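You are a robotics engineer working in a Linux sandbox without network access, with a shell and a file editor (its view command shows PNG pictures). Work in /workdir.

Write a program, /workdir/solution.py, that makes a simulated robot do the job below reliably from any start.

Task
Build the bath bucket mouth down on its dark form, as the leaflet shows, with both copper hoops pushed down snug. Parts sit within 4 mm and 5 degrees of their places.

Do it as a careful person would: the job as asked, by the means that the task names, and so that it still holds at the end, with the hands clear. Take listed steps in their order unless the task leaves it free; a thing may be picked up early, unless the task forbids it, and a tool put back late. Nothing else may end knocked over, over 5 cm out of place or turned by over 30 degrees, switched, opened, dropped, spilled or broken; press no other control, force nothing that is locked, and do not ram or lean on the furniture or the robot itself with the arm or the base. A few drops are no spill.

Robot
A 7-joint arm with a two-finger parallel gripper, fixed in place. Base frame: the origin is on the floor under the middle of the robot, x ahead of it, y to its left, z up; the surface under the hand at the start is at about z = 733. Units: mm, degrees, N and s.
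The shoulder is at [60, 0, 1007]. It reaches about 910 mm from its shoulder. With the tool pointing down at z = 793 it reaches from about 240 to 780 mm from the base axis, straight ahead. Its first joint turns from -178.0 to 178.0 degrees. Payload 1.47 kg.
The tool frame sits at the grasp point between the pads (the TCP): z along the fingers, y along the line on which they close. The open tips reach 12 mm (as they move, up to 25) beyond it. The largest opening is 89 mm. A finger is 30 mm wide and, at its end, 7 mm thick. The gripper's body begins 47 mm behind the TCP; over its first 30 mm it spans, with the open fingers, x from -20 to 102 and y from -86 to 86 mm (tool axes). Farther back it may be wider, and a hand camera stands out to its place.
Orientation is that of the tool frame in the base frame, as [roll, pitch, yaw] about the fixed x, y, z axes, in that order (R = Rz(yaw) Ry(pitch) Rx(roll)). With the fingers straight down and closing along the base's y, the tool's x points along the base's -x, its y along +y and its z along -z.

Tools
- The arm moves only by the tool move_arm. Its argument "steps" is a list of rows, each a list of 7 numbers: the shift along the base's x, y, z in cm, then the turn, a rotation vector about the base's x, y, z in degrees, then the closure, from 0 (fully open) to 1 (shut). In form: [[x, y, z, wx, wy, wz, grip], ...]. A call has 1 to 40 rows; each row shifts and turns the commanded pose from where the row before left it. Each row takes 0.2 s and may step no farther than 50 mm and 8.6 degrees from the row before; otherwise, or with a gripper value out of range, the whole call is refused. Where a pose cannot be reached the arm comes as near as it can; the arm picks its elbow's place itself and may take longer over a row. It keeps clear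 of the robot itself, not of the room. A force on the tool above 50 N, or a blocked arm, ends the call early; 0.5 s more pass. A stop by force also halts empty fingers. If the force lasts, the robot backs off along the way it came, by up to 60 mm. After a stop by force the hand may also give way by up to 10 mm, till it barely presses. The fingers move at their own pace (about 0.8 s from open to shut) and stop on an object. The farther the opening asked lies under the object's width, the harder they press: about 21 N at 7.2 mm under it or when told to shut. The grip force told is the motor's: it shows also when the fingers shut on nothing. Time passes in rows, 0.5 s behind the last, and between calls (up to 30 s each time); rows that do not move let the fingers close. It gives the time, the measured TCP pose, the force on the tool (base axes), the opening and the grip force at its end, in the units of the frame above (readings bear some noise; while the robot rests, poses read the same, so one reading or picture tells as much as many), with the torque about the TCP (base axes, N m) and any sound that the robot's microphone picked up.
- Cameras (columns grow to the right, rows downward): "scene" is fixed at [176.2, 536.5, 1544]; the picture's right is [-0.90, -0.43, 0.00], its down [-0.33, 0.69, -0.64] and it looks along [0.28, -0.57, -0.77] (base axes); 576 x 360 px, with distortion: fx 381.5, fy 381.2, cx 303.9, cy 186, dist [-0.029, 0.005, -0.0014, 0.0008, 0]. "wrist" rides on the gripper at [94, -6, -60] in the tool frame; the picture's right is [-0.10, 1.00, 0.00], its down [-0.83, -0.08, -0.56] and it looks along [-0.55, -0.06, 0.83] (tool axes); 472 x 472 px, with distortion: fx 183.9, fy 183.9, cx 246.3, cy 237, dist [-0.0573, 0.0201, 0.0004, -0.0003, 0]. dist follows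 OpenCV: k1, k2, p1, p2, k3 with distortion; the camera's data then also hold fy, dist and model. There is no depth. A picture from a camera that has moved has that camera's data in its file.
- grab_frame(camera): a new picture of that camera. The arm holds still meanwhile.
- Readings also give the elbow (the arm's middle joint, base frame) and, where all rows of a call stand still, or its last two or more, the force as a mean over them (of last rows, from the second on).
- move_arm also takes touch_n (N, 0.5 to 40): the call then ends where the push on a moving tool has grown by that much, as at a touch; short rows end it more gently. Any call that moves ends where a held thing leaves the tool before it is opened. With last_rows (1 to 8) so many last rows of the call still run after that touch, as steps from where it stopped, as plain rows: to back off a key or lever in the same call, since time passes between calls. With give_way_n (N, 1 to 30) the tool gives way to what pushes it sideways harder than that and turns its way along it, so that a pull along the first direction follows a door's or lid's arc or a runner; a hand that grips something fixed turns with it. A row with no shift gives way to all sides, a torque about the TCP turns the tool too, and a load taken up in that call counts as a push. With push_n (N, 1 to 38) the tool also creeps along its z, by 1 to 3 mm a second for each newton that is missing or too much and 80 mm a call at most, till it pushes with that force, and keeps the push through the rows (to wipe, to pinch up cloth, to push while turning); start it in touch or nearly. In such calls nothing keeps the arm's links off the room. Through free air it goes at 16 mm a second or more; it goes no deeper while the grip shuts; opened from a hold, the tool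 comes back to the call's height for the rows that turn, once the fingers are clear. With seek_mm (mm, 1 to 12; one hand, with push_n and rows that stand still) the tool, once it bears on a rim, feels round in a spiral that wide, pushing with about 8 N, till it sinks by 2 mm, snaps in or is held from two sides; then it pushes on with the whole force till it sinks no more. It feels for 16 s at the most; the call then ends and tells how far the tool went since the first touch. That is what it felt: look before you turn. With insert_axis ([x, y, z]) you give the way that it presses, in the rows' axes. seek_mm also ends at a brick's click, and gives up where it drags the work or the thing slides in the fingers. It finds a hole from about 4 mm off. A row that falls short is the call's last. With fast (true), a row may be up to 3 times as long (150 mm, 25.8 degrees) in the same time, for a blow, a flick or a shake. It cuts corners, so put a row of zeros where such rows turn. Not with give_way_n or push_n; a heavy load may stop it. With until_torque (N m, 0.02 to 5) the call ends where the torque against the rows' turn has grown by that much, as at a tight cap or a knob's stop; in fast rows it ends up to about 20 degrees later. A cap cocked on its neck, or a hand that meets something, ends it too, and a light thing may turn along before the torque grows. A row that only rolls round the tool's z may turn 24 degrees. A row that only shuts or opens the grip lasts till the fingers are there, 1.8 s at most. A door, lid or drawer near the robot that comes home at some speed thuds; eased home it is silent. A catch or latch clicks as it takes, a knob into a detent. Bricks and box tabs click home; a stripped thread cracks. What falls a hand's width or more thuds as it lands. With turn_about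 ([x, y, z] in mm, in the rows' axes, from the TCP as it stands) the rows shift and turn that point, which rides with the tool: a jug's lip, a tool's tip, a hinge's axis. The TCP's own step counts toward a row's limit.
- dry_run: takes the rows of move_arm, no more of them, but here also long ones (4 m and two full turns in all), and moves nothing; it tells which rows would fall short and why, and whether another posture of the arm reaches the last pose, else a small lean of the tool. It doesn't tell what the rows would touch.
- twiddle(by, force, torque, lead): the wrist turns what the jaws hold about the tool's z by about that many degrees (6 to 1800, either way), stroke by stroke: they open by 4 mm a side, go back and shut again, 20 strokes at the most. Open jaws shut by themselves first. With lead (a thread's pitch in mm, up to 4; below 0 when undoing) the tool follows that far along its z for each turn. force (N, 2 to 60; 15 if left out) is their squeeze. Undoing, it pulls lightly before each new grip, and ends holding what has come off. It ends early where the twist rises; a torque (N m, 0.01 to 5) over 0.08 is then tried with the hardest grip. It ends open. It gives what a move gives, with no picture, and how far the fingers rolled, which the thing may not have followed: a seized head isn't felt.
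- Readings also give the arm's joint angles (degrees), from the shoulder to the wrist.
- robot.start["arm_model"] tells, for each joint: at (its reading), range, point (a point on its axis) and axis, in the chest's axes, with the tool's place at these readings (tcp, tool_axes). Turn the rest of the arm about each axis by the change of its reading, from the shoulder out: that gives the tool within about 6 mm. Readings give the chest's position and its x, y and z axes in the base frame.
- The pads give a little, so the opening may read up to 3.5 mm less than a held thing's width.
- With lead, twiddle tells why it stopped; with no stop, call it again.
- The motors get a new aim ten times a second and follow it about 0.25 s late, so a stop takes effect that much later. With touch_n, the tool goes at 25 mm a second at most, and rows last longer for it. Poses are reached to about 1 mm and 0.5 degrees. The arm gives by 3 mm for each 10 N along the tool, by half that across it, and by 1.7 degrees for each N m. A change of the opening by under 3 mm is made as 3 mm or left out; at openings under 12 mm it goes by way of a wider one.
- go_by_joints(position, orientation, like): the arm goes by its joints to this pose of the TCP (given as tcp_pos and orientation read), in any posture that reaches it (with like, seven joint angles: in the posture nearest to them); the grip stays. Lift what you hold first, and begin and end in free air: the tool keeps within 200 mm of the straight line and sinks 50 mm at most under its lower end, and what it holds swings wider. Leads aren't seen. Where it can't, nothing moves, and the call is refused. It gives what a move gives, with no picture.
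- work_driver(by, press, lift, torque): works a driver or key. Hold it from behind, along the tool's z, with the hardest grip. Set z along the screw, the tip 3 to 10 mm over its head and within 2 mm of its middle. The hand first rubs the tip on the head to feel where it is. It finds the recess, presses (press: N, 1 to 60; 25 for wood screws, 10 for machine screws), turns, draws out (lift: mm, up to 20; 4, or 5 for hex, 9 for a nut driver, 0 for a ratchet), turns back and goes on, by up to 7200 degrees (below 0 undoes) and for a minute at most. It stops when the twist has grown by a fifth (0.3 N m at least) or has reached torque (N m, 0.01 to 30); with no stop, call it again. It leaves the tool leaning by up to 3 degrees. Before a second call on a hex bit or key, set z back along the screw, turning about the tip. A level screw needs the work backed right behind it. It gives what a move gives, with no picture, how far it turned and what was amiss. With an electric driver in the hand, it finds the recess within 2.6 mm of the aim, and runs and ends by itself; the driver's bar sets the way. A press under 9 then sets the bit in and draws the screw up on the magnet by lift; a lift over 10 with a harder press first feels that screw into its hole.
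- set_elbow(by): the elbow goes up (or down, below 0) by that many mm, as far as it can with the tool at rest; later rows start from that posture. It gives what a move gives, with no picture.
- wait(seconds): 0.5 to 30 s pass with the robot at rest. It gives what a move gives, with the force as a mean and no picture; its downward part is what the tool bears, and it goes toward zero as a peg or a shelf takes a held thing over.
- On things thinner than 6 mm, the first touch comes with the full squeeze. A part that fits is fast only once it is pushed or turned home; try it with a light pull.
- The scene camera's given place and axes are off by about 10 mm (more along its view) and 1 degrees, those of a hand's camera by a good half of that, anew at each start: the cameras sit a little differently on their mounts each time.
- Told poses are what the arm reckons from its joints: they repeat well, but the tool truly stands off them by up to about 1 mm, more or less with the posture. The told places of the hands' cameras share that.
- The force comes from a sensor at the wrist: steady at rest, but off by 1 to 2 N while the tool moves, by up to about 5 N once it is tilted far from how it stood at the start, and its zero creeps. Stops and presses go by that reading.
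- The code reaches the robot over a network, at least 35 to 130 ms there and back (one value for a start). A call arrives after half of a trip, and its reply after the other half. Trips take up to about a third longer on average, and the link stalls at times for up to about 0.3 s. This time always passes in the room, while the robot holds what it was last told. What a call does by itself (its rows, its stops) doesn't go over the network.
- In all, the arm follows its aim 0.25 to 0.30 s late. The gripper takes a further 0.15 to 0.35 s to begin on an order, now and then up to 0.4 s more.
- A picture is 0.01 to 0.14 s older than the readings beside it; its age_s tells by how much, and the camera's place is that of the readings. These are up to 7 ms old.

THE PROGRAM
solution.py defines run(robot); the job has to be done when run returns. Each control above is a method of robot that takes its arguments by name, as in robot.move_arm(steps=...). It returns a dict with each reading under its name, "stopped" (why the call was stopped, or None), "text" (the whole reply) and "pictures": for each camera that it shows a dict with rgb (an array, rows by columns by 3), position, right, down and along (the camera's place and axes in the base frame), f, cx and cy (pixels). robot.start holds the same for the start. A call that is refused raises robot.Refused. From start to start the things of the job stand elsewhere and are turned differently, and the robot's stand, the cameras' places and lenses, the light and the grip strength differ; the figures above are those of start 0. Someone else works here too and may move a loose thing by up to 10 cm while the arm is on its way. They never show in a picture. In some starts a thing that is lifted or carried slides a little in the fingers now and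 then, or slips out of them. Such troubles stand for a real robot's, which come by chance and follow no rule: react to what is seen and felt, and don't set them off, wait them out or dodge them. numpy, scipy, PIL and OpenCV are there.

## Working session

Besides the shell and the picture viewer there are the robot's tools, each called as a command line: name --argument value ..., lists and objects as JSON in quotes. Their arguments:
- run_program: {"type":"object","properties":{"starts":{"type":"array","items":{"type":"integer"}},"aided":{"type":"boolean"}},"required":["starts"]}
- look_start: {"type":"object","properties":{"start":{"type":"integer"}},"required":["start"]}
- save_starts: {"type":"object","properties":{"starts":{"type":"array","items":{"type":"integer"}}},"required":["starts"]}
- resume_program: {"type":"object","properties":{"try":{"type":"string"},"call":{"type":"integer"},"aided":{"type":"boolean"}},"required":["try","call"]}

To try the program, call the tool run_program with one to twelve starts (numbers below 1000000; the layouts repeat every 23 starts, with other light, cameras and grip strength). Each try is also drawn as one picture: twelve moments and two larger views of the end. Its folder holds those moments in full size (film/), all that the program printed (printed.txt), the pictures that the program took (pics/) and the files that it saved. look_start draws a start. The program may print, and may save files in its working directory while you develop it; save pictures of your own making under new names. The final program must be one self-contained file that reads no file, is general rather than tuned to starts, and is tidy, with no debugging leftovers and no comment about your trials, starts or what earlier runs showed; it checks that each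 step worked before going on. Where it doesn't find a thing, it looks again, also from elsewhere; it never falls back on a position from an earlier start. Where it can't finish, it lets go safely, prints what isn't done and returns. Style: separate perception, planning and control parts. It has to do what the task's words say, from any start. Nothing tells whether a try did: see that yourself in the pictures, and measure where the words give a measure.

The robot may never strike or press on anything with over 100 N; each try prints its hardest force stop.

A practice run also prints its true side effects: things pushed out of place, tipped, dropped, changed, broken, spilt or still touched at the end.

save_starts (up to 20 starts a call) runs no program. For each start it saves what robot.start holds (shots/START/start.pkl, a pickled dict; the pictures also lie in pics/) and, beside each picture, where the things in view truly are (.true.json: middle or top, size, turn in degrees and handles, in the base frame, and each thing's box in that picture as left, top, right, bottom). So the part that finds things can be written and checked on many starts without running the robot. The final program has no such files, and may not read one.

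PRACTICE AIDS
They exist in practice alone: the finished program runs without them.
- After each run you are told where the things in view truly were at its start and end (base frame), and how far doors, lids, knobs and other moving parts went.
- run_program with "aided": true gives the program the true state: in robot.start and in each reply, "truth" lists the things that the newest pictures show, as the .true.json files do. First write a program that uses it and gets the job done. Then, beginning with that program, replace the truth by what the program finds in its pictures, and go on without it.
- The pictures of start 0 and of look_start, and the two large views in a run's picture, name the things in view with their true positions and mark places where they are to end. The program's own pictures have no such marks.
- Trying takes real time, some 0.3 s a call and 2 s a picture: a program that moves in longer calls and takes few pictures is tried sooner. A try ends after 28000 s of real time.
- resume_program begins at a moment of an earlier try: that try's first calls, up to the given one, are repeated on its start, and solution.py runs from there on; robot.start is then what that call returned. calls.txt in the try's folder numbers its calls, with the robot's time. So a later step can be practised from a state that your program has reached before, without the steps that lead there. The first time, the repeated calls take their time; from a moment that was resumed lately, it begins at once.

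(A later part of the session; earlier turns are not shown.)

View /workdir/v/a.png

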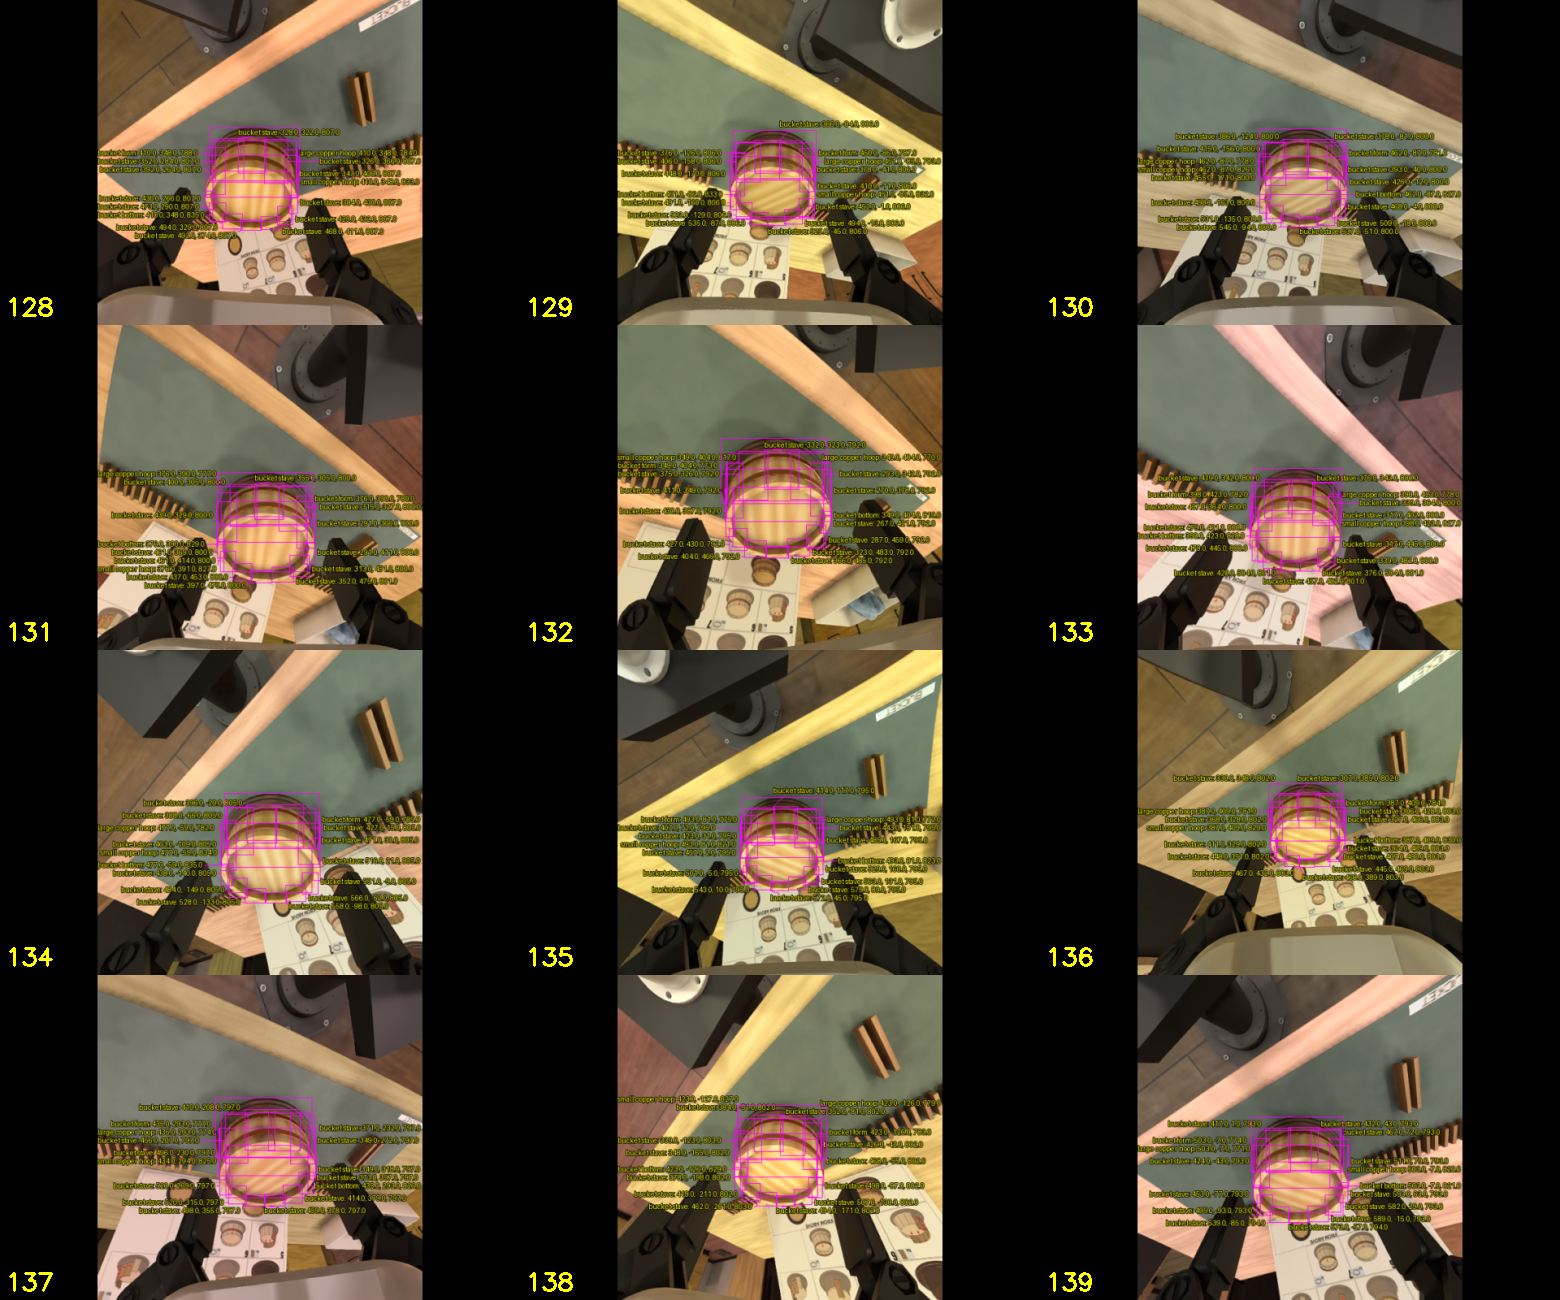

